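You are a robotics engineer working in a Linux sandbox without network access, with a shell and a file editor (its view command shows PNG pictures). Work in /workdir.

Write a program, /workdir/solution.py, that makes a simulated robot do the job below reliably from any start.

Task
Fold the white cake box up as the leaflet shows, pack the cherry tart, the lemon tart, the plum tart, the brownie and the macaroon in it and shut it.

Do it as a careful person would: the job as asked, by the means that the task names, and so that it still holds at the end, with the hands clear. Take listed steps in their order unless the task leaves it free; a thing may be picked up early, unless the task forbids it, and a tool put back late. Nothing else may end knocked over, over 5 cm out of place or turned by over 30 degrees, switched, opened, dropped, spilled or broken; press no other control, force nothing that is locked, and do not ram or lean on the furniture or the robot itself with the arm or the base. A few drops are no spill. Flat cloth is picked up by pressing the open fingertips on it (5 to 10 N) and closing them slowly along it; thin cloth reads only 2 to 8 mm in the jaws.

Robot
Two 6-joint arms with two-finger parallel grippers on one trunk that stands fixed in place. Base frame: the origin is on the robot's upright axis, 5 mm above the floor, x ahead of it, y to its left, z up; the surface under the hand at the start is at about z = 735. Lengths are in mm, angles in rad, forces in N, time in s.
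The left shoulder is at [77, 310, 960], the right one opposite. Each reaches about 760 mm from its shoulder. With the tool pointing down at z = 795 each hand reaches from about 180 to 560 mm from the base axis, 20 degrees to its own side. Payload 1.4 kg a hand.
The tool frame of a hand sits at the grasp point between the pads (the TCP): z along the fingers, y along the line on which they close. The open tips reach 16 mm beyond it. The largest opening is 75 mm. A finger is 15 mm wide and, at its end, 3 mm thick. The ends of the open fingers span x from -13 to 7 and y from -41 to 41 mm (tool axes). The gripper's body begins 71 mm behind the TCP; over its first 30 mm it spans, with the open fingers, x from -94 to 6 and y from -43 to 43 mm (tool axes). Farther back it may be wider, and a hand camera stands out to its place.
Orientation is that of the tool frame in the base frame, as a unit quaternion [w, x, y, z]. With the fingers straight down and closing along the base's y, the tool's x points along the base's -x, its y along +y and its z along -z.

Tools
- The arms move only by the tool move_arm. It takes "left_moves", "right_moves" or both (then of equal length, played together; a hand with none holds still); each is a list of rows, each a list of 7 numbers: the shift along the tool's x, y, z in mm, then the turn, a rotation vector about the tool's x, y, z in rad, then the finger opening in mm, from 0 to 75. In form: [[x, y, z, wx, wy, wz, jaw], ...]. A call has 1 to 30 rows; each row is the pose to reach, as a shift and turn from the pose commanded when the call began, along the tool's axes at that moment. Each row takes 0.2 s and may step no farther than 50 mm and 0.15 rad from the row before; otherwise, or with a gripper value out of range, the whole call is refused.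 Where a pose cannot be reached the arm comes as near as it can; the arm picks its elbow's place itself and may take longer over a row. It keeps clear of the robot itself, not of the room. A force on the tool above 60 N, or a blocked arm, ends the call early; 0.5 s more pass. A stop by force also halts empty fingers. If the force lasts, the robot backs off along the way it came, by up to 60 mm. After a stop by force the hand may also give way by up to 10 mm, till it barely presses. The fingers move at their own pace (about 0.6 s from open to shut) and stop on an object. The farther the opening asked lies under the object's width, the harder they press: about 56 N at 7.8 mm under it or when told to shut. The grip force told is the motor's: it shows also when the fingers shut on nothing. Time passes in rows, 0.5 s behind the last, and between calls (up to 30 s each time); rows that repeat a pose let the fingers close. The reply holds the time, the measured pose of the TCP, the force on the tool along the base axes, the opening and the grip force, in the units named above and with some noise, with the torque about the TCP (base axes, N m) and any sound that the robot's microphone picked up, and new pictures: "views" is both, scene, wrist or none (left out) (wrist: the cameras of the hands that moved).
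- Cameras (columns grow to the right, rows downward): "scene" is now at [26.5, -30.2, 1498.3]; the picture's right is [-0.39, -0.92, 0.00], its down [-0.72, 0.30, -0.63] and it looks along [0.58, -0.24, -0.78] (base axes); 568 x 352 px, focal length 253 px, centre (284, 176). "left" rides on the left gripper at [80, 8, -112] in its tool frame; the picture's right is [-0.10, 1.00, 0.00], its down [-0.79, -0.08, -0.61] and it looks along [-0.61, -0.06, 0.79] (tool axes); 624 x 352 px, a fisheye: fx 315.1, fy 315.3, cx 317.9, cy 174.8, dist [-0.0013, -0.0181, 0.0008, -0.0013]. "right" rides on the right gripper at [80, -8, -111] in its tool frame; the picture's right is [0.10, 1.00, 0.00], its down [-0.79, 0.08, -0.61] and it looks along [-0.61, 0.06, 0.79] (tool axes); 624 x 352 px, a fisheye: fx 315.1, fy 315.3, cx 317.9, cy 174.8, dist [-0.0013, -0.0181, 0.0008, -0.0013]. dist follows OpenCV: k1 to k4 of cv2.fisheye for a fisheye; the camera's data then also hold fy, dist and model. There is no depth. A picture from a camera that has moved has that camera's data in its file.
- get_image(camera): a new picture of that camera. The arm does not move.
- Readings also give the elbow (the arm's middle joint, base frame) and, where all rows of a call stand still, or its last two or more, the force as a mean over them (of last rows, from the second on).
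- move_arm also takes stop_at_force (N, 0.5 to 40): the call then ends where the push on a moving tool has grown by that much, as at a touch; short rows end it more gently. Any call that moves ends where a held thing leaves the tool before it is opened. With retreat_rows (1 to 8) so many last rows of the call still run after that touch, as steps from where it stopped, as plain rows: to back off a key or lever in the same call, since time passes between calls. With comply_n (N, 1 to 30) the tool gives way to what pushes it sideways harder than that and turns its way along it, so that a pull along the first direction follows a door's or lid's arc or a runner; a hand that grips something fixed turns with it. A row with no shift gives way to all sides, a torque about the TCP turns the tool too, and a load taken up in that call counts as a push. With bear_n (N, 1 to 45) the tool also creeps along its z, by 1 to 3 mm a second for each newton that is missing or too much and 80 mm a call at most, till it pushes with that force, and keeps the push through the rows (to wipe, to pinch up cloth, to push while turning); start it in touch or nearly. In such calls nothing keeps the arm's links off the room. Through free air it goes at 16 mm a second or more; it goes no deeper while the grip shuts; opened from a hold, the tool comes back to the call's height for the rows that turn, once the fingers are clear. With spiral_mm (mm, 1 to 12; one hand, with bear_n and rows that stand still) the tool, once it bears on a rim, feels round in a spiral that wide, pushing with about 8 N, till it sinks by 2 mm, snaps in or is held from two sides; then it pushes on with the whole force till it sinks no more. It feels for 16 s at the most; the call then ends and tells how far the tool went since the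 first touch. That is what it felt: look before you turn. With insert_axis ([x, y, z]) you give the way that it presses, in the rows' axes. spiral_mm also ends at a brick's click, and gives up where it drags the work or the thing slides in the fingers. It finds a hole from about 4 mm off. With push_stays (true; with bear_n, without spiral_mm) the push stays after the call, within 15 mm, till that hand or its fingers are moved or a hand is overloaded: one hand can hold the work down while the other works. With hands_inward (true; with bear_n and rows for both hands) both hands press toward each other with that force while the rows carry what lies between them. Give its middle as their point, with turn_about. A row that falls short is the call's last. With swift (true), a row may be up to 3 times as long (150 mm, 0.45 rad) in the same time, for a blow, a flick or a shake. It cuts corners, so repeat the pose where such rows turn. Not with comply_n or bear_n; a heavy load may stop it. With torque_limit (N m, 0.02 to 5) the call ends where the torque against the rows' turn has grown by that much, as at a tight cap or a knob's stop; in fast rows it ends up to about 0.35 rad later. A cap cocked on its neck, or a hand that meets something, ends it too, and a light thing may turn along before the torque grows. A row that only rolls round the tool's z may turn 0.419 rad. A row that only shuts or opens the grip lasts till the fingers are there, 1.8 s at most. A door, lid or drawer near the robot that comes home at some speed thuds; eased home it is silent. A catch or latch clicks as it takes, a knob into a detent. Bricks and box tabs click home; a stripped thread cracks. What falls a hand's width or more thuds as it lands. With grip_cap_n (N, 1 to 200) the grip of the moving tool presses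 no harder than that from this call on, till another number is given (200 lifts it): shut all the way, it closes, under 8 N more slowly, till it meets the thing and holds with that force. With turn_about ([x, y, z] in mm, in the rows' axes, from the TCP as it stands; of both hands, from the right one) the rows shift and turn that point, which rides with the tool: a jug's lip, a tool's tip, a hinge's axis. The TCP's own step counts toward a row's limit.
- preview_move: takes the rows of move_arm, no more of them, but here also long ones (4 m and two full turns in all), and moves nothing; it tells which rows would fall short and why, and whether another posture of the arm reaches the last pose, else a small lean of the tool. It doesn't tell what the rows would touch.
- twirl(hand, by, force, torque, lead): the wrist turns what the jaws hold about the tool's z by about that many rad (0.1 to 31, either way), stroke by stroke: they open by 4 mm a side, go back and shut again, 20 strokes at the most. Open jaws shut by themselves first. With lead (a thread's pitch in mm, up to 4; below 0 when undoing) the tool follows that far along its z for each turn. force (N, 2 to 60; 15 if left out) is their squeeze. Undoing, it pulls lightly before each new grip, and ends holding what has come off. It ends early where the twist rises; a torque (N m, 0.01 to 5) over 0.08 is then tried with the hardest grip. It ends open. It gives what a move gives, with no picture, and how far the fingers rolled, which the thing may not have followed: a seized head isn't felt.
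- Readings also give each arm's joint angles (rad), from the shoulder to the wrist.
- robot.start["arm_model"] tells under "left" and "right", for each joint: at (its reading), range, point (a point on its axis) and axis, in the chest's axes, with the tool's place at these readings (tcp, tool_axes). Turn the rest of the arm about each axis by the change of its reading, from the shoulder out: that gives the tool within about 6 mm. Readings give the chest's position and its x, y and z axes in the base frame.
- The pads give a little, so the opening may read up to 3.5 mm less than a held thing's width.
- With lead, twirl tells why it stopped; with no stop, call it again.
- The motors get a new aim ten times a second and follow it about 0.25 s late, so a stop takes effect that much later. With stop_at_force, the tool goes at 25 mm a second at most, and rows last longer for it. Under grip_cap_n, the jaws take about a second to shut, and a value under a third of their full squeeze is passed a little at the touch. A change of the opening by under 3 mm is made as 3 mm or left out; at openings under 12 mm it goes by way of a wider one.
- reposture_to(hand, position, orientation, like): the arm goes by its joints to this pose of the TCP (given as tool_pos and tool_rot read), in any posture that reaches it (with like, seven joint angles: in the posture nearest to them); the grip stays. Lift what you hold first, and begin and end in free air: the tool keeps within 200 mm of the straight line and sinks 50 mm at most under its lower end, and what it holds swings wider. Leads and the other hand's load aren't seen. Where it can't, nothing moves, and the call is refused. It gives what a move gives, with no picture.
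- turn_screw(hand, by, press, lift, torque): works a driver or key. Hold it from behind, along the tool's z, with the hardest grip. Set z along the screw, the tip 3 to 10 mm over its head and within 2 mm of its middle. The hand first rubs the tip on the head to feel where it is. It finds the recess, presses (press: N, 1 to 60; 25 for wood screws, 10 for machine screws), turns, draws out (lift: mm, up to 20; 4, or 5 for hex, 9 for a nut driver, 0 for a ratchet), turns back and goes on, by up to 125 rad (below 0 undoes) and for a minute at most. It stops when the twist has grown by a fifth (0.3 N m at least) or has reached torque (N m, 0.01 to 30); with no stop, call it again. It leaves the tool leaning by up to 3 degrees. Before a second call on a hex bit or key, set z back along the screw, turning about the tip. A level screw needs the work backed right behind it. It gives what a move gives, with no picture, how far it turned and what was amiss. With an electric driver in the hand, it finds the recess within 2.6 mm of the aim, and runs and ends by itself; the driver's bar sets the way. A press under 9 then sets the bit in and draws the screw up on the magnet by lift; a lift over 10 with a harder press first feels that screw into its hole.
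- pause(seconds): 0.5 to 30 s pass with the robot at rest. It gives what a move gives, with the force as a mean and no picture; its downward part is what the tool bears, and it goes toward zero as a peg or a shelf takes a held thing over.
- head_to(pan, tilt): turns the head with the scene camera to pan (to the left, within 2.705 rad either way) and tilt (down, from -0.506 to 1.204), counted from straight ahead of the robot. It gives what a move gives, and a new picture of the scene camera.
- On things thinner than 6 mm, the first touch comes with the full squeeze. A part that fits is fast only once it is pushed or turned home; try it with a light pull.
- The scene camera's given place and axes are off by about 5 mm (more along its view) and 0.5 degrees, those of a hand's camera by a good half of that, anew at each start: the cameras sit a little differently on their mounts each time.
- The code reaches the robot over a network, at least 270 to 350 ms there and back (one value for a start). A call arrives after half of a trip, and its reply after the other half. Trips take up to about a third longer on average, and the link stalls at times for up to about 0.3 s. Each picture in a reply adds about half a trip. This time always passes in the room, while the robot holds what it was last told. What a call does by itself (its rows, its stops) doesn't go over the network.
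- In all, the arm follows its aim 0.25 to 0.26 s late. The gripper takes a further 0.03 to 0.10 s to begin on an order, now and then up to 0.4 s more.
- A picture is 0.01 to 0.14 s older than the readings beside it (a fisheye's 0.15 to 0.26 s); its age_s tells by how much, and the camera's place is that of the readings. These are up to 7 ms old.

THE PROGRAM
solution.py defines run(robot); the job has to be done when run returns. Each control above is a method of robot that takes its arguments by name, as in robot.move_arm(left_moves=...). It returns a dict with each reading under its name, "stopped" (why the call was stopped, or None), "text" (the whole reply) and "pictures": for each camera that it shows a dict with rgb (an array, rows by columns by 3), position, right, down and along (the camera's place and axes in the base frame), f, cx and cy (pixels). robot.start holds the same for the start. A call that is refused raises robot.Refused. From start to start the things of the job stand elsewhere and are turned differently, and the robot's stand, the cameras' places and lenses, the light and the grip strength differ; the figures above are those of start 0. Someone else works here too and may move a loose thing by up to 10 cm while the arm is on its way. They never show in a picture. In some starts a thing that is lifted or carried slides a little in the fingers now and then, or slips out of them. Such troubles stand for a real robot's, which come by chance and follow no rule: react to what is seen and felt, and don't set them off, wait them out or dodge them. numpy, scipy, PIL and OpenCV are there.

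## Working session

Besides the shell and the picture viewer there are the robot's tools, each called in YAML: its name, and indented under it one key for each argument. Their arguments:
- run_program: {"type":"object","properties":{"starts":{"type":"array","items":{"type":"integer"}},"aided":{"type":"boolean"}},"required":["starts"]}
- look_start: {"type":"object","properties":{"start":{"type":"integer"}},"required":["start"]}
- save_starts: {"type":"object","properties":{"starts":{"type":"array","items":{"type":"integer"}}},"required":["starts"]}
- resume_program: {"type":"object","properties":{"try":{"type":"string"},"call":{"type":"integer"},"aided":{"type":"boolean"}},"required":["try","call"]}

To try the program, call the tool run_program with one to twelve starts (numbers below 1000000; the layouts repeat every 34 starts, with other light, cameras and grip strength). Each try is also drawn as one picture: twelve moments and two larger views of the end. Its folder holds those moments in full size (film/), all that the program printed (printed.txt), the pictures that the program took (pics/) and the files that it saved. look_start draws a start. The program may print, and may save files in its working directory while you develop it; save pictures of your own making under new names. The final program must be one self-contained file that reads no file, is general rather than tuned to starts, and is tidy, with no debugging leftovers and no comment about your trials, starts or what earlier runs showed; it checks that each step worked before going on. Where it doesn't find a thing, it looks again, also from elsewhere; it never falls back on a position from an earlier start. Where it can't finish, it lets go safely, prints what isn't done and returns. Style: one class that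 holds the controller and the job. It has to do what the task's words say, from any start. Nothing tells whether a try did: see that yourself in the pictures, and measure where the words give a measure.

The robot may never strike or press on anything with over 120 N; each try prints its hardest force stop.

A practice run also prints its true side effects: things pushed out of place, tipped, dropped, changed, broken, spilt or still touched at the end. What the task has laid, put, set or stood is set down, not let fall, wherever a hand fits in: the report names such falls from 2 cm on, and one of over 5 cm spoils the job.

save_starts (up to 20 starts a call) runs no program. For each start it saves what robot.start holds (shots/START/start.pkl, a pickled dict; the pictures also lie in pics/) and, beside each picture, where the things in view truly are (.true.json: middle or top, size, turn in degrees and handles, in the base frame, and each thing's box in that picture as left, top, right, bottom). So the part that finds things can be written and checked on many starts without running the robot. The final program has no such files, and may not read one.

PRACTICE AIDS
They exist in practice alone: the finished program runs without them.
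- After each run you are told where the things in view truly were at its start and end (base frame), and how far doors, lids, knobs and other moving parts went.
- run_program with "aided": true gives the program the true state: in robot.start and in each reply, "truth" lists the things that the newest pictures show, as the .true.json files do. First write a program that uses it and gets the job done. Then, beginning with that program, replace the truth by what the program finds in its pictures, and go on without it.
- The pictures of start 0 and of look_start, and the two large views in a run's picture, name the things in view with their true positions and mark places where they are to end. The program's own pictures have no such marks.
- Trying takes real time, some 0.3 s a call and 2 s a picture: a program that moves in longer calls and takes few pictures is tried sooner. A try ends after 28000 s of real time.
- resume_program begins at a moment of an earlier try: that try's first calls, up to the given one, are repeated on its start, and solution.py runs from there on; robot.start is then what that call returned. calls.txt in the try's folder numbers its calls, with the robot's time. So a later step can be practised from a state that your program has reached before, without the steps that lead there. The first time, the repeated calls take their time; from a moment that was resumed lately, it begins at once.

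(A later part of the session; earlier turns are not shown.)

```bash
cd /workdir; cat dev/p1_arm.py; cat dev/p8_job.py; cat dev/dbg.py; cat dev/e_part.py; ls dev
```

```text
class CakeBoxPacker:
    def __init__(self, robot):
        self.robot = robot
        self.reading = dict(robot.start)
        self.chest = np.array([0, 0, robot.start['chest position'][2]])
        self.mount = {hand: np.zeros(3) for hand in HANDS}
        self.x = np.zeros(35 + len(NAMES))
        offsets = [.015, .025, .025, .035, .035, .05]
        self.P = np.diag(np.r_[[300, 300, 12, .001, .001, 2], offsets, SLACK_SD, offsets, SLACK_SD,
                               [5, 5, 7, .009, .009, .009], [.01] * (len(NAMES) - 1)] ** 2)
        self.x[[*PLACE, 2]] = *WORKPLACE, 740.
        self.aim, self.goal = {}, {}
        for hand in HANDS:
            self.aim[hand], self.goal[hand] = self.joints(hand), Way(self.tool(hand), 75.)
        self.rims = self.rim_points()
        self.skin = self.skin_points()
        self.hulls = [ConvexHull(part).equations for part in [FINGER] + BODY]
        self.scenery = {}
        self.table = self.free = np.full(GRID.shape[:2], 100, np.float32)
        self.calibrated, self.adrift = set(), set()
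        self.board = np.zeros(GRID.shape[:2], bool)
        self.white, self.loose, self.packed = {}, {}, {}
        self.clicks = self.failures = 0

    # ------------------------------------------------------------------ kinematics

    def forward(self, hand, q):
        """The tool's pose at these joint angles, the Jacobian, and a point on each joint's axis."""
        R, t = np.eye(3), self.chest
        points, axes = np.empty((6, 3)), np.empty((6, 3))
        for i in range(6):
            points[i], axes[i] = R @ AXIS_POINTS[i] + t, R @ AXES[i]
            R = R @ rotation(AXES[i] * q[i])
            t = points[i] - R @ AXIS_POINTS[i]
        mirror = MIRROR[hand]
        tool = mirror @ pose(R, t) @ TOOL @ mirror
        points, axes = apply(mirror, points), apply(mirror, axes) * mirror[1, 1]
        return tool, np.vstack([np.cross(axes, tool[:3, 3] - points).T, axes.T]), points

    def solve(self, hand, target, leeway=0.):
        """The joint readings that truly put the tool at the target; None if there are none."""
        M = MIRROR[hand] @ nudged(target, -self.x[SLACK[hand]]) @ MIRROR[hand] @ inverse(TOOL)
        wrist = apply(M, AXIS_POINTS[5]) - self.chest - AXIS_POINTS[0]
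        swing = np.arctan2(wrist[1], wrist[0])
        R = rotation(-swing * UP) @ M[:3, :3]
        pitch, bend, roll = np.arctan2(R[0, 1], R[2, 1]), np.arccos(np.clip(R[1, 1], -1, 1)), np.arctan2(R[1, 0], -R[1, 2])
        pitch = (pitch + np.pi / 2) % (2 * np.pi) - np.pi / 2
        out, up = np.hypot(*wrist[:2]) - 20 - 74 * np.sin(pitch), wrist[2] - 74 * np.cos(pitch)
        upper, fore, kink = 264., np.hypot(60, 245), np.arctan2(60, 245)
        cosine = (out ** 2 + up ** 2 - upper ** 2 - fore ** 2) / (2 * upper * fore)
        if abs(cosine) > 1:
            return None
        elbow = np.arccos(cosine)
        shoulder = np.arctan2(out, up) - np.arctan2(fore * np.sin(elbow), upper + fore * cosine)
        q = np.array([swing, shoulder, elbow + kink, pitch - shoulder - elbow - kink, bend, roll]) - self.x[OFFSETS[hand]]
        return q if np.all((q > SPAN[0] - leeway) & (q < SPAN[1] + leeway)) else None

    def joints(self, hand):
        return np.delete(self.reading[hand + '_joint angles'], 2)

    def read_tool(self, hand):
        return pose(self.forward(hand, self.joints(hand))[0][:3, :3], self.reading[hand + '_tool_pos'])

    def tool(self, hand, x=None):
        """Where the tool truly is, as far as the filter knows."""
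        x = self.x if x is None else x
        q = self.joints(hand)
        bent = gap(self.forward(hand, q)[0], self.forward(hand, q + x[OFFSETS[hand]])[0])
        return nudged(nudged(self.read_tool(hand), bent), x[SLACK[hand]])

    # ------------------------------------------------------------------ motion

    def call(self, name, **arguments):
        before = {hand: self.read_tool(hand) for hand in HANDS}
        reply = getattr(self.robot, name)(**arguments)
        self.reading.update(reply)
        self.clicks += sum(line.count('click') for line in reply['text'].splitlines() if line.startswith('heard'))
        for hand in HANDS:
            moved = gap(before[hand], self.read_tool(hand))
            keep = np.exp(-np.linalg.norm(moved[:3]) / 200 - np.linalg.norm(moved[3:]))
            part = SLACK[hand]
            self.x[part] *= keep
            self.P[part] *= keep
            self.P[:, part] *= keep
            self.P[part, part] += np.diag((1 - keep ** 2) * SLACK_SD ** 2)
        return reply

    def rows(self, hand, ways, speed):
        """Waypoints cut into steps of one row each."""
        rows, here = [], self.goal[hand]
        for way in ways:
            way = way._replace(jaw=here.jaw if way.jaw is None else way.jaw)
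            twist, stride = gap(here.pose, way.pose), .2 * (way.speed or speed)
            count = int(np.ceil(max(np.linalg.norm(twist[:3]) / min(stride, 40), np.abs(way.push - here.push)[:3].max() / 8,
                                    np.linalg.norm(twist[3:]) / min(.12, stride / 120), 1)))
            rows += [Way(nudged(here.pose, twist * share), way.jaw, here.push + (way.push - here.push) * share)
                     for share in np.arange(1, count + 1) / count]
            here = way
        return rows

    def give(self, hand, q, push):
        """How far the soft joints give under a push."""
        return push @ self.forward(hand, q)[1] / STIFFNESS if push.any() else np.zeros(6)

    def sprung(self, hand, q, push):
        """The command under which the joints rest at q and exert the push, or as much of it as they may."""
        give = self.give(hand, q, push)
        return q + give * MOST_GIVE / max(MOST_GIVE, *np.abs(give))

    def aims(self, hand, rows):
        """The joint angles to command for the rows, each joint led by its friction."""
        aims, at, lead = [], self.joints(hand), 0.
        for row in rows:
            q = self.solve(hand, row.pose, leeway=.1)
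            if q is None:
                raise Trouble(f'the {hand} arm cannot reach a pose')
            want = np.clip((q - at) / .003, -1, 1)
            lead = np.where(np.abs(want) > .1, want, .6 * lead)
            at = np.clip(at, q + (lead - 1) * JOINT_LAG, q + (lead + 1) * JOINT_LAG)
            aims.append(self.sprung(hand, q, row.push) + lead * JOINT_LAG)
        return np.clip(aims, SPAN[0] + .004, SPAN[1] - .004)

    def move(self, speed=200., hold=0, views=None, grip=None, slips=4, **ways):
        """Takes one or both hands through their waypoints, and holds the last for some rows.

        The robot stops when the card slides out of a grip; the move is then taken up again, so many times at most.
        """
        rows = {hand: self.rows(hand, way, speed) for hand, way in ways.items()}
        count = max(map(len, rows.values())) + hold
        rows = {hand: own + own[-1:] * (count - len(own)) for hand, own in rows.items()}
        aims = {hand: np.vstack([self.aim[hand], self.aims(hand, own)]) for hand, own in rows.items()}
        poses = {hand: [self.forward(hand, q)[0] for q in own] for hand, own in aims.items()}
        places = [0.]
        for k in range(count):
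            size = np.max([np.linalg.norm(gap(own[k], own[k + 1]).reshape(2, 3), axis=1) / [48, .144] for own in poses.values()])
            places += list(np.linspace(k, k + 1, int(size) + 2)[1:])
        for first in range(1, len(places), 30):
            part = places[first:first + 30]
            arguments = {'views': views} if views and part[-1] == count else {}
            if grip:
                arguments['grip_cap_n'] = grip
            sent = {hand: np.transpose([np.interp(part, range(count + 1), own) for own in aims[hand].T]) for hand in rows}
            for hand in rows:
                back = inverse(self.forward(hand, self.aim[hand])[0])
                moves = [back @ self.forward(hand, q)[0] for q in sent[hand]]
                arguments[hand + '_moves'] = [[*map(float, M[:3, 3]), *map(float, rotvec(M[:3, :3])),
                                               float(rows[hand][int(np.ceil(place)) - 1].jaw)] for M, place in zip(moves, part)]
            reply = self.call('move_arm', **arguments)
            for hand in rows:
                self.aim[hand], self.goal[hand] = sent[hand][-1], rows[hand][int(np.ceil(part[-1])) - 1]
            if reply['stopped'] or 'out of reach' in reply['text']:
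                rest = {hand: [way] for hand, way in self.goal.items() if way.push.any()}
                for hand in HANDS if reply['stopped'] else rows:
                    self.aim[hand], self.goal[hand] = self.joints(hand), Way(self.tool(hand), self.goal[hand].jaw)
                    self.adrift.add(hand)
                slip = re.search(r'row (\d+).*left the tool', reply['stopped'] or '')
                if not (slip and slips):
                    raise Trouble(f"a move ended early ({reply['stopped'] or 'out of reach'})")
                done = min(int(part[int(slip[1]) - 1]), count - 1)
                return self.move(speed, 0, views, grip, slips - 1, **rest | {hand: own[done:] for hand, own in rows.items()})
        return reply

    # ------------------------------------------------------------------ keeping clear

    @staticmethod
    def skin_points():
        """Points all over the flat blank, for each panel."""
        skin = {}
        for name, (_, _, _, outline) in PANELS.items():
            low, high = np.min(outline, 0) + .5, np.max(outline, 0) - .5
            grid = np.stack(np.meshgrid(*(np.linspace(a, b, int((b - a) / 11) + 2) for a, b in zip(low, high))), -1)
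            grid = grid.reshape(-1, 2)[inside(outline, grid.reshape(-1, 2))]
            skin[name] = np.c_[grid, np.full(len(grid), CARD / 2)]
        return skin

    def box_points(self, x=None):
        box = self.box(x)
        return np.vstack([apply(box @ M, self.skin[name]) for name, M in self.panel_poses(x).items()])

    def arm_points(self, hand, way=None):
        """Points all over a hand and points along its arm's links: as they are now, or at a waypoint."""
        q = self.joints(hand) if way is None else self.solve(hand, way.pose, leeway=.1)
        tool, _, joints = self.forward(hand, q + self.x[OFFSETS[hand]])
        finger = FILLED[0] + [0, (way or self.goal[hand]).jaw / 2, 0]
        return (apply(tool, np.vstack([finger, finger * [1, -1, 1], *FILLED[1:]])),
                np.linspace(joints[1:4], joints[2:5], 6).reshape(-1, 3))

    def clearance(self, hand, way, points, other=None):
        """How far a hand and its arm stay from the points, the trunk and the other arm (at a waypoint, if given)."""
        q = self.solve(hand, way.pose, leeway=.1)
        if q is None:
            return -1000.
        other_parts, other_links = self.arm_points(OTHER[hand], other)
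        local = apply(inverse(way.pose), np.vstack([points, other_parts]))
        local = local[np.abs(local - [0, 0, -87]).max(1) < 170]
        finger = np.c_[local[:, 0], np.abs(local[:, 1]) - way.jaw / 2, local[:, 2]]
        room = [(own @ hull[:, :3].T + hull[:, 3]).max(1).min(initial=60)
                for own, hull in zip([finger] + [local] * len(BODY), self.hulls)]
        parts, links = self.arm_points(hand, way)
        high = points[points[:, 2] > links[:, 2].min() - 110]
        room += [cdist(links, high).min(initial=110) - 50, cdist(links, other_links).min() - 100,
                 cdist(links, other_parts).min() - 55, cdist(parts, other_links).min() - 55]
        parts = apply(self.forward(hand, self.sprung(hand, q, way.push))[0], np.vstack(self.hand_parts(way.jaw)))
        room.append(np.maximum(parts[:, 0] - 178, np.minimum(parts[:, 2] - self.chest[2] + 50, parts[:, 0] - 110)).min())
        return min(room)

    def ease(self, hand, way):
        """How far a waypoint lies inside the arm's reach, roughly in mm."""
        q = self.solve(hand, way.pose)
        if q is None:
            return -1000.
        both = np.array([q, self.sprung(hand, q, way.push)])
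        to_stretch = 516 * (1 - np.cos((both[:, 2].min() - .24) / 2))
        to_stops = np.minimum(both - SPAN[0], SPAN[1] - both) - [.03, .03, .03, .03, .08, .03]
        return min(1.5 * (to_stretch - 2), 300 * to_stops.min(), 23 + 130 * (MOST_GIVE - np.abs(self.give(hand, q, way.push)).max()))

    def room(self, hand, ways, points, other=None):
        """The least ease and clearance along waypoints, and table under the fingertips where they press down.

        The other hand is taken to be parked, or at the waypoint given.
        """
        least = 1000.
        for way in ways:
            least = min(least, self.ease(hand, way))
            if way.push[2] < -10:
                tips = apply(way.pose, TIP + np.outer([-.5, .5], [0, way.jaw, 0]))
                least = min(least, sample(self.table, cells(tips)[None]).min())
            if least < 0:
                return least
        for way in ways:
            least = min(least, self.clearance(hand, way, points, other or PARKED[OTHER[hand]]))
            if least < 0:
                break
        return least

    def roomiest(self, options, room):
        """The first option with ample room (a later one after failures), else the one with the most: its room and itself."""
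        best, ample = (-1000., None), 0
        for option in options:
            own = room(option)
            if own > min(best[0], AMPLE):
                best = (own, option)
            ample += own > AMPLE
            if ample > self.failures:
                break
        return best

    def obstacles(self, box=True):
        points = np.vstack([np.zeros((0, 3)), *self.scenery.values(), *([self.box_points(), self.contents()] if box else [])])
        return points[points[:, 2] > self.x[2] + 6]

    def lifted(self, hand, M, height):
        """The pose raised, and drawn in towards the shoulder as far as its reach needs."""
        inward = unit((SHOULDER[hand] - M[:3, 3]) * [1, 1, 0])
        for shift in (0, 1, -1, 2, -2, 3, 4, 6):
            raised = pose(p=height * (UP + shift * inward / 8)) @ M
            if not height or self.ease(hand, Way(raised)) > 0:
                return raised
        return None

    def route(self, hand, target, jaw):
        """Waypoints up, across and down to the target that keep as clear of everything as can be."""
        here, points, routes = self.goal[hand], self.obstacles(), []
        for level in self.x[2] + np.array([45, 90, 140, 200, 260, 320]):
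            ends = [self.lifted(hand, M, max(0., level - M[2, 3])) for M in (here.pose, target)]
            a, b = (None if M is None else self.solve(hand, M, leeway=.1) for M in ends)
            if a is None or b is None:
                continue
            across = [Way(nudged(self.forward(hand, q + self.x[OFFSETS[hand]])[0], self.x[SLACK[hand]]), jaw)
                      for q in np.linspace(a, b, int(np.abs(b - a).max() / .08) + 2)]
            lowest = min(apply(way.pose, np.vstack(self.hand_parts(jaw)))[:, 2].min() for way in across) - self.x[2]
            room = min(lowest, *(self.clearance(hand, way, points) for way in across))
            routes.append((room, [Way(ends[0], here.jaw), *across[1:], Way(target, jaw, speed=120)]))
            if room > 18:
                break
        room, ways = max(routes, key=lambda route: route[0], default=(-1, None))
        if room < 0:
            raise Trouble(f'there is no clear way for the {hand} hand')
        return ways

    def travel(self, hand, target, jaw=None, **options):
        jaw = self.goal[hand].jaw if jaw is None else jaw
        return self.move(**{hand: self.route(hand, target, jaw)}, **options)

    def park(self, *hands):
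        """Takes hands out of the way. After a stop, which shifts an arm's command, that is set anew."""
        for hand in hands:
            if np.abs(gap(self.goal[hand].pose, PARKED[hand].pose)).max() > .01:
                self.travel(hand, PARKED[hand].pose, 75., grip=200)
            if hand in self.adrift:
                tool = self.forward(hand, self.aim[hand])[0]
                self.call('reposture_to', hand=hand, position=tool[:3, 3].tolist(), like=np.insert(self.aim[hand], 2, 0).tolist(),
                          orientation=np.roll(Rotation.from_matrix(tool[:3, :3]).as_quat(), 1).tolist())
                self.adrift.remove(hand)

    @staticmethod
    def downward(hand, point, roll=0., lean=0.):
        """Axes of a hand over a point: its camera turned by roll from the shoulder's side, its fingers leaning away."""
        out = unit((point - SHOULDER[hand]) * [1, 1, 0])
        across = np.cross(UP, out)
        return about(across, -lean) @ about(UP, roll) @ np.array([-out, across, -UP]).T

    def vantage(self, hand, point, distance, rolls=(0, 40, -40, 80, -80)):
        """A clear pose from which the hand's camera sees the point, just above the fingertips."""
        points = self.obstacles()
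        for lean in (0, 15, -15, 30, 45, 58):
            for roll in rolls:
                R = self.downward(hand, point, roll, lean)
                M = pose(R, point - R @ ([80, 0, -112] + distance * unit([-.52, 0, 1])))
                if self.room(hand, [Way(M, 75.)], points) > 12:
                    return M
        raise Trouble(f'the {hand} camera cannot be brought to look at a place')

    # ------------------------------------------------------------------ the job

    def steps(self):
        def flap(what, name):
            return Step(what, [name], partial(self.flap_stance, name), partial(self.fold_flap, name))

        def ear(what, name):
            return Step(f'fold the {what} ear in', [PANELS[name][0], name], partial(self.ear_stances, name), partial(self.fold_ear, name))

        def side(what, pick):
            return Step(what, ['sideR', 'sideL'], partial(self.side_stance, pick), lambda choice: self.fold_flap(*choice))

        return [side('fold one side up', max), side('fold the other side up', min),
                ear('right back', 'bearR'), ear('left back', 'bearL'), ear('right front', 'fearR'), ear('left front', 'fearL'),
                flap('crease the top of the front wall', 'top'), flap('fold the front wall up', 'front'),
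                Step('roll the inner wall over and lock its tabs', ['front', 'inner'], self.roll_stances, self.double_wall),
                flap('fold the right wing in', 'wingR'), flap('fold the left wing in', 'wingL'), flap('fold the flap in', 'flap'),
                Step('fold the back wall up', ['back'], self.raise_stances, self.raise_back),
                Step('bring the box to where it can be shut', [], self.shut_stances, lambda _: None),
                *(Step(f'pack the {kind}', [], partial(self.pack_stances, kind), partial(self.pack, kind)) for kind in PASTRIES),
                Step('shut the lid', ['back', 'lid', 'flap'], self.shut_stances, self.shut)]

    def let_go(self):
        """Takes both hands off the work and parks them."""
        for hand in sorted(HANDS, key=lambda each: np.linalg.norm(self.goal[each].push[:3])):
            try:
                self.lift_off(hand)
            except (Trouble, self.robot.Refused) as trouble:
                print(f'The {hand} hand could not be parked: {trouble}.')

    def look_again(self, creases):
        """Finds how the box is after a failure."""
        hand = HANDS[self.failures % 2] if len(self.calibrated) > 1 else 'right'
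        self.see(self.travel(hand, self.vantage(hand, self.x[:3], 290), 75., hold=2, views='both'), *creases)

    def attempt(self, steps):
        """Does the first of the steps, with further tries if it fails. Tells whether it is done."""
        for self.failures in range(4):
            try:
                if self.failures:
                    self.look_again(steps[0].creases)
                steps[0].do(self.make_room(steps))
                return True
            except (Trouble, self.robot.Refused) as trouble:
                self.failed(steps[0], trouble)
        return False

    def failed(self, step, trouble):
        print(f'A try to {step.what} failed: {trouble}.')
        self.let_go()

    def work(self):
        try:
            self.survey()
        except (Trouble, self.robot.Refused) as trouble:
            print(f'Nothing is done: {trouble}.')
        else:
            steps = self.steps()
            while steps and self.attempt(steps):
                steps.pop(0)
            print(f'Not done: {", ".join(step.what for step in steps)}.' if steps else 'The box is folded, packed and shut.')
        self.let_go()
import pickle, time, sys, copy, traceback
np.set_printoptions(precision=1,suppress=True,linewidth=220)
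TN={'right front ear':'fearR','left front ear':'fearL','right back ear':'bearR','left back ear':'bearL','right side':'sideR','left side':'sideL','front wall':'front','wall top':'top','inner wall':'inner','back wall':'back','lid':'lid','lid flap':'flap','right lid wing':'wingR','left lid wing':'wingL'}
def FAKE(s): return type(s.robot).__name__=='Fake'
def short(c):
    if isinstance(c,Stance): return f'{c.hand[0]}{c.flip:+d}/{c.along:.0f}/{c.pitch}'
    if callable(c): return c.__name__[:5]
    if isinstance(c,(tuple,list)): return '('+' '.join(map(short,c))+')'
    return f'{c:.0f}' if isinstance(c,float) else str(c)
class Dev(CakeBoxPacker):
    def __init__(s,robot):
        s.log=[]; s.truth={}; s.tt={}; s.ncall=0; s.lines=[]; s.left=None
        super().__init__(robot)
        if 'STATE' in globals():
            import base64,zlib; st=pickle.loads(zlib.decompress(base64.b64decode(STATE))); s.__dict__.update(st); s.goal={h:Way(*g) for h,g in s.goal.items()}; s.reading.update(robot.start if not FAKE(s) else {})
        s.rims=s.rim_points(s.clicks>1); s.note(robot.start); s.log.append(('start',robot.start,None))
    def say(s,*a):
        s.lines.append(f'{s.ncall:3d} '+' '.join(map(str,a)))
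    def state(s):
        d={k:copy.deepcopy(v) if k not in('table','free','scenery','board') else v for k,v in s.__dict__.items() if k not in('robot','log','rims','skin','hulls','goal','reading','lines')}
        d['goal']={h:tuple(g) for h,g in s.goal.items()}; d['reading']={k:v for k,v in s.reading.items() if k not in('pictures','truth','text')}; return d
    def note(s,r):
        for t in r.get('truth',[]):
            n=t['name'].replace('white cake box ',''); n=TN.get(n,n); s.truth[n]=t; s.tt[n]=s.ncall
    def call(s,name,**a):
        pre=s.state(); r=super().call(name,**a); s.ncall+=1; s.note(r)
        stack=[f.name for f in traceback.extract_stack()[:-1] if f.name not in('move','call','travel','<lambda>')]
        s.log.append((name,r,dict(pre=pre,n=s.ncall,args=a,tag='/'.join(stack[-3:]))))
        for l in r['text'].split('\n'):
            if ('reach' in l or 'heard' in l) and not r['stopped']: s.say('!!',l[:150],stack[-1])
        if r['stopped']: s.say('!!',r['stopped'][:75],stack[-1])
        return r
    def errors(s):
        b=s.truth.get('white cake box'); out=''
        if s.tt.get('white cake box')==s.ncall:
            e=s.x[:3]+[0,0,1.5]-b['centre']; y=np.degrees(wrapped(s.x[5]-np.radians(b['yaw'])))
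            if abs(e).max()>4.5 or abs(y)>1.5 or b['tilt']: out+=f" ERR box{e} {y:.1f} t{b['tilt']}"
        for n in NAMES[1:]:
            if s.tt.get(n)==s.ncall and abs(s.truth[n]['now']-s.angle(n))>(5 if n not in('top','inner') else 8): out+=f" ERR {n} {s.angle(n):.0f}/{s.truth[n]['now']:.0f}"
        return out
    def see(s,reply,*changed):
        if FAKE(s):
            if s.angle('inner')>70: s.clicks=2
            if changed==('back','lid'): s.loosen(back=(88,1),lid=(93,1))
            if changed==('lid','flap') and s.angle('lid')>70: s.loosen(flap=(90,1))
            return np.ones((2,len(NAMES)))*30
        s.log[-1][2]['see']=(s.x.copy(),s.P.copy(),changed,dict(s.mount)); was=s.x[PLACE]
        t=super().see(reply,*changed); d=s.x[PLACE]-was; d[2]=np.degrees(d[2]); e=s.errors(); q=t[0].sum()/t[1].sum()
        if changed or e or q<.72 or abs(d).max()>5: s.say('  see',f'{q:.2f}',*(f'{n}={s.angle(n):.0f}' for n in changed),f'moved {d}' if abs(d).max()>3 else '',e)
        return t
    def bend(s,name,st,target):
        r=super().bend(name,st,target); s.say(f"  bend {name} plan {r[0]:.0f} jaw {s.goal[st.hand].jaw:.0f} w {s.reading[st.hand+'_gripper_width']:.0f} g {s.reading[st.hand+'_grasp_force']}"); return r
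    def find_fingertips(s,h,p):
        ok=super().find_fingertips(h,p); s.say('  tips',h,ok,s.mount[h]); return ok
    def make_room(s,steps):
        s.left=len(steps); t=time.process_time(); c=super().make_room(steps); s.say(steps[0].what.upper(),short(c),f'room {steps[0].plan()[0]:.0f} cpu {time.process_time()-t:.0f}'); return c
    def slide(s,target):
        s.say('SLIDE',s.x[PLACE]*[1,1,57.3],'->',target*[1,1,57.3]); super().slide(target)
    def drag(s,step):
        a=s.x[PLACE]; super().drag(step); s.say('DRAG',a*[1,1,57.3],'->',s.x[PLACE]*[1,1,57.3])
    def slide_grip(s,path):
        g,p=super().slide_grip(path); len(path)>2 and s.say('  grip',short(g),len(p),'of',len(path)); return g,p
    def failed(s,step,t):
        s.say('FAIL',str(t)[:110],[f'{f.name}:{f.lineno}' for f in traceback.extract_tb(t.__traceback__)][1:]); s.let_go()
    def note_pastry(s,kind,place):
        super().note_pastry(kind,place); t=s.truth.get(kind)
        if t and s.tt[kind]==s.ncall and not FAKE(s) and s.ncall>8:
            e=place-[*t['centre'][:2],t['foot_top_z'][0],t['yaw']]; e[3]=(e[3]+45)%90-45 if kind=='brownie' else 0
            if abs(e[:3]).max()>18 or traceback.extract_stack()[-2].name=='find_near': s.say('  ',kind,'in' if kind in s.packed else 'at',place[:2].round(),'err',e.round(),'tilt',t['tilt'])
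    def find_near(s,hand,reply,kind,place):
        if FAKE(s): return s.note_pastry(kind,place)
        super().find_near(hand,reply,kind,place)
    def find_pastries(s,view):
        if not(FAKE(s) and s.ncall>4): super().find_pastries(view)
    def survey(s):
        if 'STATE' not in globals(): super().survey()
    def steps(s): return super().steps()[-(s.left or 99):]
    def overlay(s,name,pic,x=None,k=2):
        x=s.x if x is None else x; mask=s.hidden(name,pic)
        im=cv2.resize(pic['rgb'],None,fx=k,fy=k,interpolation=cv2.INTER_CUBIC)
        cs,_=cv2.findContours(cv2.resize(mask.astype(np.uint8),None,fx=k,fy=k),cv2.RETR_LIST,cv2.CHAIN_APPROX_NONE); cv2.drawContours(im,cs,-1,(0,0,255),1)
        idx,P,uv,n,w=s.view_of_rims(name,pic,mask,x)
        if len(idx):
            way,st=s.edges_near(s.whiteness(pic),mask,uv,n,3)
            for p,g in zip(uv,(st>.2)&(abs(way)<1.5)): cv2.circle(im,tuple(int(v) for v in (p+.5)*k),1,(0,255,0) if g else (255,0,0),-1)
        return im
    def save(s):
        open('notes.txt','w').write('\n'.join(s.lines)+'\n')
        if not FAKE(s): s.log.append(('end',{},dict(pre=s.state(),n=s.ncall+1))); pickle.dump(s.log,open('log.pkl','wb'))
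def run(robot):
    s=getattr(robot,'Dev',Dev)(robot) if type(robot).__name__=='Fake' else Dev(robot)
    try: exp(s)
    except Exception as e: s.say('EXC',repr(e),[f'{f.name}:{f.lineno}' for f in traceback.extract_tb(e.__traceback__)][2:])
    s.say('END t',round(s.reading['t']),'cpu',round(time.process_time())); s.save(); return s
WATCH=('front','top','inner','fearR','fearL','sideR','sideL')
def rep(s,h,cr,*names):
    if FAKE(s) or not s.truth: return
    F=inverse(s.crease(cr)); T=F@s.tool(h); r=s.reading; w=r[h+'_gripper_width']; j=w/2+1.2
    s.say(sorted(apply(T,TIP+[[0,j,0],[0,-j,0]])[:,1:].round().astype(int).tolist()),round(np.degrees(np.arctan2(T[1,2],-T[2,2]))),'F',(F[:3,:3]@r[h+'_ft_force']).round(),'w',w,'g',r[h+'_grasp_force'],[round(s.truth[k]['now']) if s.tt.get(k)==s.ncall else '-' for k in names],s.truth['white cake box']['centre'],s.truth['white cake box']['tilt'])
def exp(s):
    steps=CakeBoxPacker.steps(s); names=[t.what for t in steps]
    a=[i for i,n in enumerate(names) if FROM in n][0]; b=[i for i,n in enumerate(names) if TO in n][0]
    for i in range(a,b+1):
        try: steps[i].do(s.make_room(steps[i:]))
        except Trouble as t: s.failed(steps[i],t); break
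an1.py
an2.py
an3.py
an4.py
an5.py
an6.py
an_arms.py
base0.py
bx.py
cam.py
dbg.py
e_ear.py
e_part.py
e_roll.py
e_x.py
earsim.py
exp.py
exp1.py
exp_arms.py
exp_click.py
exp_horn.py
exp_lift.py
exp_lift2.py
exp_pack.py
exp_roll.py
exp_shut.py
exp_stroke.py
exp_stroke2.py
exp_tuck.py
fake.py
fk.sh
jt.py
kin.py
lib.py
logs.py
lp.py
mk.sh
mont.py
nt.sh
old
old_p1.txt
ortho.py
ov.py
p0_head.py
p1_arm.py
p2_see.py
p3_survey.py
p4_fold.py
p5_plan.py
p6_pack.py
p7_shut.py
p8_job.py
part.sh
pd.py
pd2.py
pd3.py
reach.py
st_bend.py
t_drag.py
t_pack.py
t_see.py
tab.py
tips.py
vis.py
```

```bash
cd /workdir; cat dev/exp_lift2.py; echo ------; cat dev/e_x.py; echo -----; cat runs/078_start27/notes.txt | cut -c1-170 | tail -50; cat dev/st_bend.py
```

```text
def earways(s,name,st,end,tilt=0):
    su,sv=np.sign(PANELS[name][1]); side=PANELS[name][0]
    def at(inset,dv,out,z=12): return s.astride(s.crease(side,-su*sv*(83.2+dv)),st,inset,tilt,float(inset+out),z)
    P=np.array([(-16,36,28),(2,36,10),(20,30,10),(33,5,9),(28,-18,4),(end-1.5,-28,1.5)])
    fine=lambda P:np.linspace(P[:-1],P[1:],4,axis=1)[:,1:].reshape(-1,3)
    return at(*P[0],60),[at(*P[0])]+[at(*p) for p in fine(P)],[at(*p) for p in fine(np.array([P[-1],(30,-24,1),(52,-20,1)]))]+[at(52,-20,10),at(52,-20,10,60)]
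def exp(s):
    Dev.quiet=True; sync(s); h='right'; go=partial(goh,s,h)
    p=partial(wingway,s,'wingR',1,35,a=86)
    go('lift',*[p(b,0) for b in np.linspace(30,58,7)])
    print('clear',s.clearance(h,s.goal[h],np.zeros((0,3))))
    go('lower',*[p(b,0) for b in np.linspace(58,30,5)])
    go('open',p(30,24),p(30,24),p(30,24,50),grip=200,hold=2)
    sync(s); print('released',s.ncall)
    if FAKE(s): s.loosen(back=(18,1),lid=(0,1))
    st=Stance(h,-1,0,20); q=partial(pushway,s,st); b,l=s.angle('back'),s.angle('lid')
    for t in(-50,-60,-70): print(t,[round(s.ease(h,q(b,l,d,t))) for b,l,d in((10,0,190),(10,0,150),(45,30,150),(70,10,20),(90,0,-8))])
    s.travel(h,q(b,l,190,-60,off=28).pose,0)
    go('under',q(b,l,148,-60,off=18),q(b,l,148,-60))
    go('arc',*[q(*x,148,-60) for x in np.linspace([b,l],[50,22],6)])
    go('slide',*[q(*x,-60) for x in np.linspace([50,22,148],[68,8,10],6)])
    go('push',*[q(*x,-60) for x in np.linspace([68,8,10],[90,5,-6],6)],q(90,5,-6,-60,f=4))
    go('back',q(50,5,10,-60),q(40,5,120,-60,off=15))
------
def exp(s):
    st=Stance('left',1,-25,22); h='left'; name='sideL'
    for press,grip,tilts in ((24,32,(1,4,7,10,14,20,26,32)),(32,36,(1,4,7,10,14,20,26,32))):
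        fr=s.crease(name); push=0
        def at(tilt,jaw,height=0,press=0,push=0): return s.fingertip(fr,st,(-29.5,CARD+height),tilt,jaw,(-push,-press),-jaw/2-2.5)
        s.say('---',press,grip,push); tilt=-4
        s.move(left=[at(0,75,58),at(tilt,75,5),at(tilt,75,-1)._replace(speed=30),at(tilt,75,0,press)],speed=100,hold=1)
        s.move(left=[at(tilt,75,0,press,push)._replace(jaw=59.)]*5,grip=grip); rep(s,h,name,name)
        for tilt in tilts:
            s.move(left=[at(tilt,68,0,press,push)._replace(jaw=59-min(tilt+2,12)*1.01-max(0,tilt-10)/3)],speed=45,grip=grip); rep(s,h,name,name)
        s.see(s.move(left=[at(16,75,press=8),at(0,75,press=8),at(0,75,3),at(0,75,58)],grip=200,hold=2,views='both'),name)
        if s.angle(name)>8: break
-----
 19 --- 24 32 0
 21 [[-20, -3], [43, -6]] -3 F [-1. -3. 27.] w 61.0 g 9.0 [0] [493.0, 6.0, 751.0] 0
 22 [[-22, -3], [39, -1]] 2 F [ 2.  2. 25.] w 58.1 g 11.2 [7] [493.0, 6.0, 751.0] 0
 23 [[-19, -3], [36, 2]] 5 F [ 4.  2. 26.] w 52.9 g 0.1 [0] [493.0, 6.0, 751.0] 0
 24 [[-18, -3], [33, 4]] 8 F [ 3.  1. 25.] w 49.7 g 0.0 [0] [493.0, 6.0, 751.0] 0
 25 [[-18, -3], [30, 6]] 11 F [ 2.  1. 24.] w 46.3 g 0.1 [0] [493.0, 7.0, 751.0] 0
 26 [[-19, -3], [28, 9]] 14 F [ 4.  3. 24.] w 46.1 g 0.0 [0] [493.0, 7.0, 751.0] 0
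 27 [[-20, -3], [22, 12]] 20 F [ 4.  1. 23.] w 42.1 g 0.1 [0] [494.0, 7.0, 751.0] 0
 28 [[-21, -4], [19, 16]] 25 F [ 1.  2. 22.] w 41.9 g 0.1 [0] [494.0, 7.0, 751.0] 0
 29 [[-21, -4], [14, 17]] 30 F [ 4.  3. 20.] w 37.6 g 0.1 [0] [494.0, 8.0, 751.0] 0
 30   see 0.82 sideL=1  
 30 --- 32 36 0
 32 [[-23, -12], [42, -15]] -2 F [ 1. -1. 34.] w 61.9 g 15.3 [0] [491.0, 5.0, 751.0] 0
 33 [[-24, -12], [37, -10]] 2 F [-0.  1. 33.] w 58.9 g 14.7 [8] [491.0, 4.0, 751.0] 0
 34 [[-21, -12], [36, -7]] 5 F [ 5.  3. 31.] w 54.9 g 10.8 [11] [490.0, 4.0, 751.0] 0
 35 [[-20, -12], [35, -4]] 8 F [ 3.  2. 31.] w 52.7 g 14.0 [15] [490.0, 4.0, 751.0] 0
 36 [[-15, -12], [32, -2]] 11 F [ 3.  2. 30.] w 46.1 g 0.1 [0] [489.0, 4.0, 751.0] 0
 37 [[-16, -12], [30, 1]] 15 F [ 5.  3. 29.] w 45.9 g 0.0 [0] [489.0, 4.0, 751.0] 0
 38 [[-18, -12], [23, 4]] 21 F [ 6.  2. 28.] w 41.8 g 0.0 [0] [489.0, 4.0, 751.0] 0
 39 [[-19, -12], [20, 7]] 25 F [ 4.  3. 27.] w 41.6 g 0.1 [0] [489.0, 4.0, 751.0] 0
 40 !! stopped in row 2 (left hand): the arm was blocked (hand on something outsid exp
 40 EXC Trouble('a move ended early (stopped in row 2 (left hand): the arm was blocked (hand on something outside); the commanded pose is now the measured one)') ['move:4
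 40 END t 118 cpu 1
import glob,re,sys
for f in sorted(glob.glob('/workdir/runs/*/notes.txt')):
    if int(f.split('/')[3][:3])<int(sys.argv[1]): continue
    out=[];cur=None
    for l in open(f):
        m=re.match(r' *\d+ (?:FOLD|CREASE) (.*?) \(?(?:side. )?([lr][+-]1/-?\d+/-?\d+)\)? room',l)
        if m and 'EAR' not in l: cur=[m[2]]; out.append(cur)
        elif re.match(r' *\d+ [A-Z]{4}',l) and 'FAIL' not in l: cur=None
        elif cur and (m:=re.search(r'see [\d.]+ (\w+)=(-?\d+)',l)):
            if len(cur)==1: cur.insert(0,m[1])
            cur.append(m[2])
    if out: print(f.split('/')[3].replace('start',''),' | '.join(' '.join(c[:8]) for c in out))
```

```bash
cd /workdir; python3 dev/st_bend.py 60 2>&1 | tail -90 | cut -c1-150
```

```text
063_24 top r+1/0/22 44 49 58 | front r+1/0/0 16 23 39
068_25 sideR r+1/0/12 23 41 78 | sideL r-1/50/22 24 41 77 | top r+1/0/12 13 21 30 41 74 | front r+1/0/12 16 35 | wingR r+1/0/0 33 86 | wingL r-1/-25/0
068_26 sideR r+1/-50/-12 1 25 41 94 | sideL r-1/0/12 26 42 80 | top r+1/0/0 14 23 30 41 67 | front r+1/0/0 11 19 36 | wingR r+1/0/0 21 85 | wingL r+1/
068_27 sideR l-1/25/12 9 29 77 | sideL l+1/-25/22 0 2 0 0 0 0 | sideL l+1/-50/22 0 -0 1 0 0 0 | sideL l+1/-25/22 0 1 1 1 1 1 | sideL l+1/-25/22 2 2 3 
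068_28 sideR r-1/-50/-12 -0 0 1 0 0 0 | sideL r+1/-25/0 27 42 76 82 | sideR r+1/-50/-12 26 41 77 82 | top r+1/0/12 14 24 30 43 69 | front r+1/0/0 14 2
```

```bash
cd /workdir; cat > dev/e_x.py <<'E'
def bend2(self,name,stance,target,hard,cap,under,rate,speed=45,wait=6):
    length, start, extent, height = self.profile(name)
    inset = min(48. if name == 'front' else 36., 68 - extent)
    path = self.stroke(length, inset, max(0., start), target + start - self.angle(name))
    at = partial(self.astride, self.crease(name), stance, inset); hand=stance.hand
    tilt = 1.3 * path[0][0]
    ways = [at(0,75,58), at(tilt, 75, 5), at(tilt, 75, -1)._replace(speed=30), at(tilt, 75, press=PRESS)]
    self.move(**{hand: ways}, speed=100, hold=1)
    tilt = self.balance(hand, at, tilt); t0=tilt
    self.move(**{hand:[at(tilt,75,press=hard)]+[at(tilt,75,press=hard)._replace(jaw=path[0][1]-under)]*wait},grip=cap); rep(self,hand,name,name)
    ways=[]
    for step,jaw,angle in path[1:]:
        ways.append(at(step,jaw,press=np.interp(step,(12,24),(hard,PRESS)))._replace(jaw=jaw-under-rate*min(step,16)))
    self.move(**{hand: ways}, speed=speed, hold=1, grip=cap); rep(self,hand,name,name)
    r=self.unbend(hand,at,65); self.loosen(**{name:(20,10)}); self.see(r,name); self.say('tilt0',round(t0,1),'true',self.truth[name]['now'])
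def exp(s):
    st=Stance('left',1,-25,22); name='sideL'
    for v in ((34,19,14,0),(34,21,14,.3),(34,24,14,.4),(40,24,14,.4),(40,28,14,.4)):
        s.say('---',v); bend2(s,name,st,163,*v)
        if s.angle(name)>8: break
E
dev/mk.sh dev/e_x.py runs/068_start27 19
```

```text
(no output)
```

resume_program:
  try: "068_start27"
  call: 19
  aided: true

```text
start 27: the program ran to its end; ended at 109 s after 9 calls; force stops 0; side effects: none; picture: runs/079_start27/film.png
truly, at the start (base frame, mm): white cake box middle [490.0, 3.0, 751.0], turned -142.0 degrees; cherry tart middle [563.0, 430.0, 773.0], turned 101.0 degrees; white cake box inside top [491.0, 2.0, 753.0], turned -142.0 degrees; lemon tart middle [577.0, 351.0, 773.0], turned 138.0 degrees; plum tart middle [591.0, 273.0, 773.0], turned 175.0 degrees; brownie middle [496.0, 381.0, 774.0], turned 109.0 degrees; macaroon middle [512.0, 293.0, 774.0], turned 101.0 degrees; white cake box right front ear middle [331.0, 16.0, 751.0], turned to -0.0 degrees (shut 90.0, open 0.0); white cake box right side middle [398.0, -69.0, 751.0], turned to -0.0 degrees (shut 90.0, open 0.0); white cake box wall top middle [409.0, 106.0, 751.0], turned to 0.0 degrees (shut 90.0, open 0.0); white cake box inner wall middle [395.0, 125.0, 751.0], turned to 0.0 degrees (shut 90.0, open 0.0); white cake box front wall middle [424.0, 87.0, 751.0], turned to -0.1 degrees (shut 90.0, open 0.0); white cake box right back ear middle [464.0, -153.0, 751.0], turned to 0.0 degrees (shut 90.0, open 0.0); cooling board middle [541.0, 344.0, 756.0], turned -169.0 degrees; white cake box left front ear middle [515.0, 161.0, 751.0], turned to -0.0 degrees (shut 90.0, open 0.0); white cake box back wall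 middle [556.0, -81.0, 751.0], turned to -0.0 degrees (shut 90.0, open 0.0)
truly, at the end (base frame, mm): white cake box middle [491.0, 9.0, 751.0], turned -142.0 degrees; cherry tart middle [563.0, 430.0, 773.0], turned 101.0 degrees; white cake box inside top [493.0, 8.0, 753.0], turned -142.0 degrees; lemon tart middle [577.0, 351.0, 773.0], turned 138.0 degrees; plum tart middle [591.0, 273.0, 773.0], turned 175.0 degrees; brownie middle [496.0, 381.0, 774.0], turned 109.0 degrees; macaroon middle [512.0, 293.0, 774.0], turned 101.0 degrees; white cake box left side middle [584.0, 81.0, 754.0], turned to 7.8 degrees (shut 90.0, open 0.0); white cake box left front ear middle [517.0, 167.0, 754.0], turned to 0.1 degrees (shut 90.0, open 0.0); white cake box front wall middle [425.0, 94.0, 751.0], turned to 0.1 degrees (shut 90.0, open 0.0); white cake box left back ear middle [649.0, -3.0, 754.0], turned to 0.1 degrees (shut 90.0, open 0.0); white cake box wall top middle [411.0, 113.0, 751.0], turned to -0.0 degrees (shut 90.0, open 0.0); white cake box inner wall middle [396.0, 131.0, 752.0], turned to -0.0 degrees (shut 90.0, open 0.0); white cake box back wall middle [557.0, -75.0, 751.0], turned to 0.0 degrees (shut 90.0, open 0.0); white cake box right side middle [412.0, -53.0, 772.0], turned to 76.8 degrees (shut 90.0, open 0.0); white cake box right front ear middle [345.0, 33.0, 771.0], turned to -0.3 degrees (shut 90.0, open 0.0)
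truly, parts that move: white cake box right front ear turns from 90 (shut) to 0 (open) degrees: -0 at the start, -0.3 to -0 on the way, -0.3 at the end; white cake box right side turns from 90 (shut) to 0 (open) degrees: -0 at the start, -0 to 76.9 on the way, 76.8 at the end; white cake box wall top turns from 90 (shut) to 0 (open) degrees: 0 at the start, 0 to 0 on the way, -0 at the end; white cake box inner wall turns from 90 (shut) to 0 (open) degrees: 0 at the start, 0 to 0 on the way, -0 at the end; white cake box front wall turns from 90 (shut) to 0 (open) degrees: -0.1 at the start, -0.1 to 0.1 on the way, 0.1 at the end; white cake box right back ear turns from 90 (shut) to 0 (open) degrees: 0 at the start, 0 to 0 on the way, 0 at the end; white cake box left front ear turns from 90 (shut) to 0 (open) degrees: -0 at the start, -0 to 0.1 on the way, 0.1 at the end; white cake box back wall turns from 90 (shut) to 0 (open) degrees: -0 at the start, -0 to 0.1 on the way, 0 at the end
```

```bash
cd /workdir; cat runs/$(ls runs | tail -1)/notes.txt | cut -c1-170
```

```text
 19 --- (34, 19, 14, 0)
 21 [[-31, -11], [41, -14]] -3 F [-3. -4. 37.] w 69.7 g 15.1 [0] [493.0, 6.0, 751.0] 0
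 22 [[-34, -6], [6, 16]] 29 F [ 2. -0. 24.] w 43.6 g 0.1 [1] [493.0, 8.0, 751.0] 0
 23   see 0.82 sideL=1 moved [-0.2  3.3  0.2] 
 23 tilt0 -3.0 true 1.3
 23 --- (34, 21, 14, 0.3)
 26 [[-29, -11], [41, -14]] -3 F [ 6.  2. 37.] w 68.0 g 17.7 [1] [492.0, 10.0, 751.0] 0
 27 [[-32, -6], [4, 15]] 29 F [-0. -0. 24.] w 39.1 g 0.0 [8] [493.0, 11.0, 751.0] 0
 28   see 0.82 sideL=8  
 28 tilt0 -3.5 true 7.8
 28 END t 109 cpu 2
```

```bash
cd /workdir; sed -i 's/for v in .*/for v in ((34,26,10,.7),(34,24,14,.4),(40,28,14,.4)):/' dev/e_x.py; dev/mk.sh dev/e_x.py runs/068_start27 19
```

```text
(no output)
```

resume_program:
  try: "068_start27"
  call: 19
  aided: true

```text
start 27: the program ran to its end; ended at 108 s after 8 calls; force stops 0; side effects: none; picture: runs/080_start27/film.png
truly, at the start (base frame, mm): white cake box middle [490.0, 3.0, 751.0], turned -142.0 degrees; cherry tart middle [563.0, 430.0, 773.0], turned 101.0 degrees; white cake box inside top [491.0, 2.0, 753.0], turned -142.0 degrees; lemon tart middle [577.0, 351.0, 773.0], turned 138.0 degrees; plum tart middle [591.0, 273.0, 773.0], turned 175.0 degrees; brownie middle [496.0, 381.0, 774.0], turned 109.0 degrees; macaroon middle [512.0, 293.0, 774.0], turned 101.0 degrees; white cake box right front ear middle [331.0, 16.0, 751.0], turned to -0.0 degrees (shut 90.0, open 0.0); white cake box right side middle [398.0, -69.0, 751.0], turned to -0.0 degrees (shut 90.0, open 0.0); white cake box wall top middle [409.0, 106.0, 751.0], turned to 0.0 degrees (shut 90.0, open 0.0); white cake box inner wall middle [395.0, 125.0, 751.0], turned to 0.0 degrees (shut 90.0, open 0.0); white cake box front wall middle [424.0, 87.0, 751.0], turned to -0.1 degrees (shut 90.0, open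 0.0); white cake box right back ear middle [464.0, -153.0, 751.0], turned to 0.0 degrees (shut 90.0, open 0.0); cooling board middle [541.0, 344.0, 756.0], turned -169.0 degrees; white cake box left front ear middle [515.0, 161.0, 751.0], turned to -0.0 degrees (shut 90.0, open 0.0); white cake box back wall middle [556.0, -81.0, 751.0], turned to -0.0 degrees (shut 90.0, open 0.0)
truly, at the end (base frame, mm): white cake box middle [485.0, 1.0, 751.0], turned -141.0 degrees; cherry tart middle [563.0, 430.0, 773.0], turned 101.0 degrees; white cake box inside top [486.0, 0.0, 753.0], turned -141.0 degrees; lemon tart middle [577.0, 351.0, 773.0], turned 138.0 degrees; plum tart middle [591.0, 273.0, 773.0], turned 175.0 degrees; brownie middle [496.0, 381.0, 774.0], turned 109.0 degrees; macaroon middle [512.0, 293.0, 774.0], turned 101.0 degrees; white cake box left side middle [575.0, 75.0, 757.0], turned to 14.4 degrees (shut 90.0, open 0.0); white cake box left front ear middle [506.0, 159.0, 757.0], turned to 0.1 degrees (shut 90.0, open 0.0); white cake box left back ear middle [642.0, -7.0, 756.0], turned to 0.1 degrees (shut 90.0, open 0.0); white cake box front wall middle [417.0, 84.0, 751.0], turned to 0.2 degrees (shut 90.0, open 0.0); white cake box wall top middle [401.0, 103.0, 752.0], turned to -0.0 degrees (shut 90.0, open 0.0); white cake box inner wall middle [387.0, 121.0, 752.0], turned to -0.0 degrees (shut 90.0, open 0.0); white cake box back wall middle [553.0, -82.0, 751.0], turned to -0.0 degrees (shut 90.0, open 0.0); white cake box right side middle [406.0, -63.0, 772.0], turned to 76.6 degrees (shut 90.0, open 0.0); white cake box right front ear middle [337.0, 21.0, 771.0], turned to -0.3 degrees (shut 90.0, open 0.0)
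truly, parts that move: white cake box right front ear turns from 90 (shut) to 0 (open) degrees: -0 at the start, -0.3 to -0 on the way, -0.3 at the end; white cake box right side turns from 90 (shut) to 0 (open) degrees: -0 at the start, -0 to 76.9 on the way, 76.6 at the end; white cake box wall top turns from 90 (shut) to 0 (open) degrees: 0 at the start, 0 to 0 on the way, -0 at the end; white cake box inner wall turns from 90 (shut) to 0 (open) degrees: 0 at the start, 0 to 0 on the way, -0 at the end; white cake box front wall turns from 90 (shut) to 0 (open) degrees: -0.1 at the start, -0.1 to 0.2 on the way, 0.2 at the end; white cake box right back ear turns from 90 (shut) to 0 (open) degrees: 0 at the start, 0 to 0 on the way, 0 at the end; white cake box left front ear turns from 90 (shut) to 0 (open) degrees: -0 at the start, -0 to 0.1 on the way, 0.1 at the end; white cake box back wall turns from 90 (shut) to 0 (open) degrees: -0 at the start, -0 to 0.1 on the way, -0 at the end
```

```bash
cd /workdir; cat runs/$(ls runs | tail -1)/notes.txt | cut -c1-170
```

```text
 19 --- (34, 26, 10, 0.7)
 21 [[-25, -11], [42, -13]] -2 F [-3. -3. 36.] w 64.4 g 21.1 [1] [493.0, 7.0, 751.0] 0
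 22 [[-23, -4], [12, 17]] 31 F [ 0.  1. 21.] w 38.2 g 0.0 [5] [494.0, 8.0, 751.0] 0
 23   see 0.82 sideL=5  
 23 tilt0 -3.0 true 4.9
 23 --- (34, 24, 14, 0.4)
 25 [[-31, -12], [41, -15]] -3 F [ 1. -2. 36.] w 69.1 g 20.5 [5] [491.0, 7.0, 751.0] 0
 26 [[-25, -5], [8, 15]] 30 F [ 1.  2. 23.] w 35.8 g 0.2 [14] [488.0, 6.0, 751.0] 0
 27   see 0.84 sideL=18 moved [-5.8 -3.3  1.2] 
 27 tilt0 -3.0 true 14.4
 27 END t 108 cpu 2
```

```bash
cd /workdir; sed -i 's/for v in .*/for v in ((35,22,12,.5),(35,22,12,.5)):/; s/np.interp(step,(12,24),(hard,PRESS))/hard/' dev/e_x.py; dev/mk.sh dev/e_x.py runs/068_start27 19
```

```text
(no output)
```

resume_program:
  try: "068_start27"
  call: 19
  aided: true

```text
start 27: the program ran to its end; ended at 96 s after 4 calls; force stops 0; side effects: none; picture: runs/081_start27/film.png
truly, at the start (base frame, mm): white cake box middle [490.0, 3.0, 751.0], turned -142.0 degrees; cherry tart middle [563.0, 430.0, 773.0], turned 101.0 degrees; white cake box inside top [491.0, 2.0, 753.0], turned -142.0 degrees; lemon tart middle [577.0, 351.0, 773.0], turned 138.0 degrees; plum tart middle [591.0, 273.0, 773.0], turned 175.0 degrees; brownie middle [496.0, 381.0, 774.0], turned 109.0 degrees; macaroon middle [512.0, 293.0, 774.0], turned 101.0 degrees; white cake box right front ear middle [331.0, 16.0, 751.0], turned to -0.0 degrees (shut 90.0, open 0.0); white cake box right side middle [398.0, -69.0, 751.0], turned to -0.0 degrees (shut 90.0, open 0.0); white cake box wall top middle [409.0, 106.0, 751.0], turned to 0.0 degrees (shut 90.0, open 0.0); white cake box inner wall middle [395.0, 125.0, 751.0], turned to 0.0 degrees (shut 90.0, open 0.0); white cake box front wall middle [424.0, 87.0, 751.0], turned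 to -0.1 degrees (shut 90.0, open 0.0); white cake box right back ear middle [464.0, -153.0, 751.0], turned to 0.0 degrees (shut 90.0, open 0.0); cooling board middle [541.0, 344.0, 756.0], turned -169.0 degrees; white cake box left front ear middle [515.0, 161.0, 751.0], turned to -0.0 degrees (shut 90.0, open 0.0); white cake box back wall middle [556.0, -81.0, 751.0], turned to -0.0 degrees (shut 90.0, open 0.0)
truly, at the end (base frame, mm): white cake box middle [492.0, 8.0, 751.0], turned -142.0 degrees; cherry tart middle [563.0, 430.0, 773.0], turned 101.0 degrees; white cake box inside top [493.0, 7.0, 753.0], turned -142.0 degrees; lemon tart middle [577.0, 351.0, 773.0], turned 138.0 degrees; plum tart middle [591.0, 273.0, 773.0], turned 175.0 degrees; brownie middle [496.0, 381.0, 774.0], turned 109.0 degrees; macaroon middle [512.0, 293.0, 774.0], turned 101.0 degrees; white cake box left side middle [584.0, 80.0, 755.0], turned to 10.9 degrees (shut 90.0, open 0.0); white cake box left front ear middle [518.0, 166.0, 755.0], turned to 0.1 degrees (shut 90.0, open 0.0); white cake box front wall middle [426.0, 93.0, 751.0], turned to 0.1 degrees (shut 90.0, open 0.0); white cake box left back ear middle [649.0, -5.0, 755.0], turned to 0.1 degrees (shut 90.0, open 0.0); white cake box wall top middle [412.0, 112.0, 751.0], turned to -0.0 degrees (shut 90.0, open 0.0); white cake box inner wall middle [397.0, 131.0, 752.0], turned to -0.0 degrees (shut 90.0, open 0.0); white cake box back wall middle [557.0, -77.0, 751.0], turned to -0.0 degrees (shut 90.0, open 0.0); white cake box right side middle [412.0, -54.0, 772.0], turned to 76.8 degrees (shut 90.0, open 0.0); white cake box right front ear middle [345.0, 32.0, 771.0], turned to -0.3 degrees (shut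 90.0, open 0.0)
truly, parts that move: white cake box right front ear turns from 90 (shut) to 0 (open) degrees: -0 at the start, -0.3 to -0 on the way, -0.3 at the end; white cake box right side turns from 90 (shut) to 0 (open) degrees: -0 at the start, -0 to 76.9 on the way, 76.8 at the end; white cake box wall top turns from 90 (shut) to 0 (open) degrees: 0 at the start, 0 to 0 on the way, -0 at the end; white cake box inner wall turns from 90 (shut) to 0 (open) degrees: 0 at the start, 0 to 0 on the way, -0 at the end; white cake box front wall turns from 90 (shut) to 0 (open) degrees: -0.1 at the start, -0.1 to 0.1 on the way, 0.1 at the end; white cake box right back ear turns from 90 (shut) to 0 (open) degrees: 0 at the start, 0 to 0 on the way, 0 at the end; white cake box left front ear turns from 90 (shut) to 0 (open) degrees: -0 at the start, -0 to 0.1 on the way, 0.1 at the end; white cake box back wall turns from 90 (shut) to 0 (open) degrees: -0 at the start, -0 to -0 on the way, -0 at the end
```

```bash
cd /workdir; cat runs/$(ls runs | tail -1)/notes.txt | cut -c1-170
```

```text
 19 --- (35, 22, 12, 0.5)
 21 [[-31, -11], [41, -14]] -3 F [-1. -3. 37.] w 69.5 g 19.7 [0] [493.0, 6.0, 751.0] 0
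 22 [[-35, -11], [1, 8]] 28 F [ 6.  1. 31.] w 38.2 g 0.1 [11] [493.0, 8.0, 751.0] 0
 23   see 0.82 sideL=12 moved [0.6 3.2 0. ] 
 23 tilt0 -3.0 true 10.9
 23 END t 95 cpu 1
```

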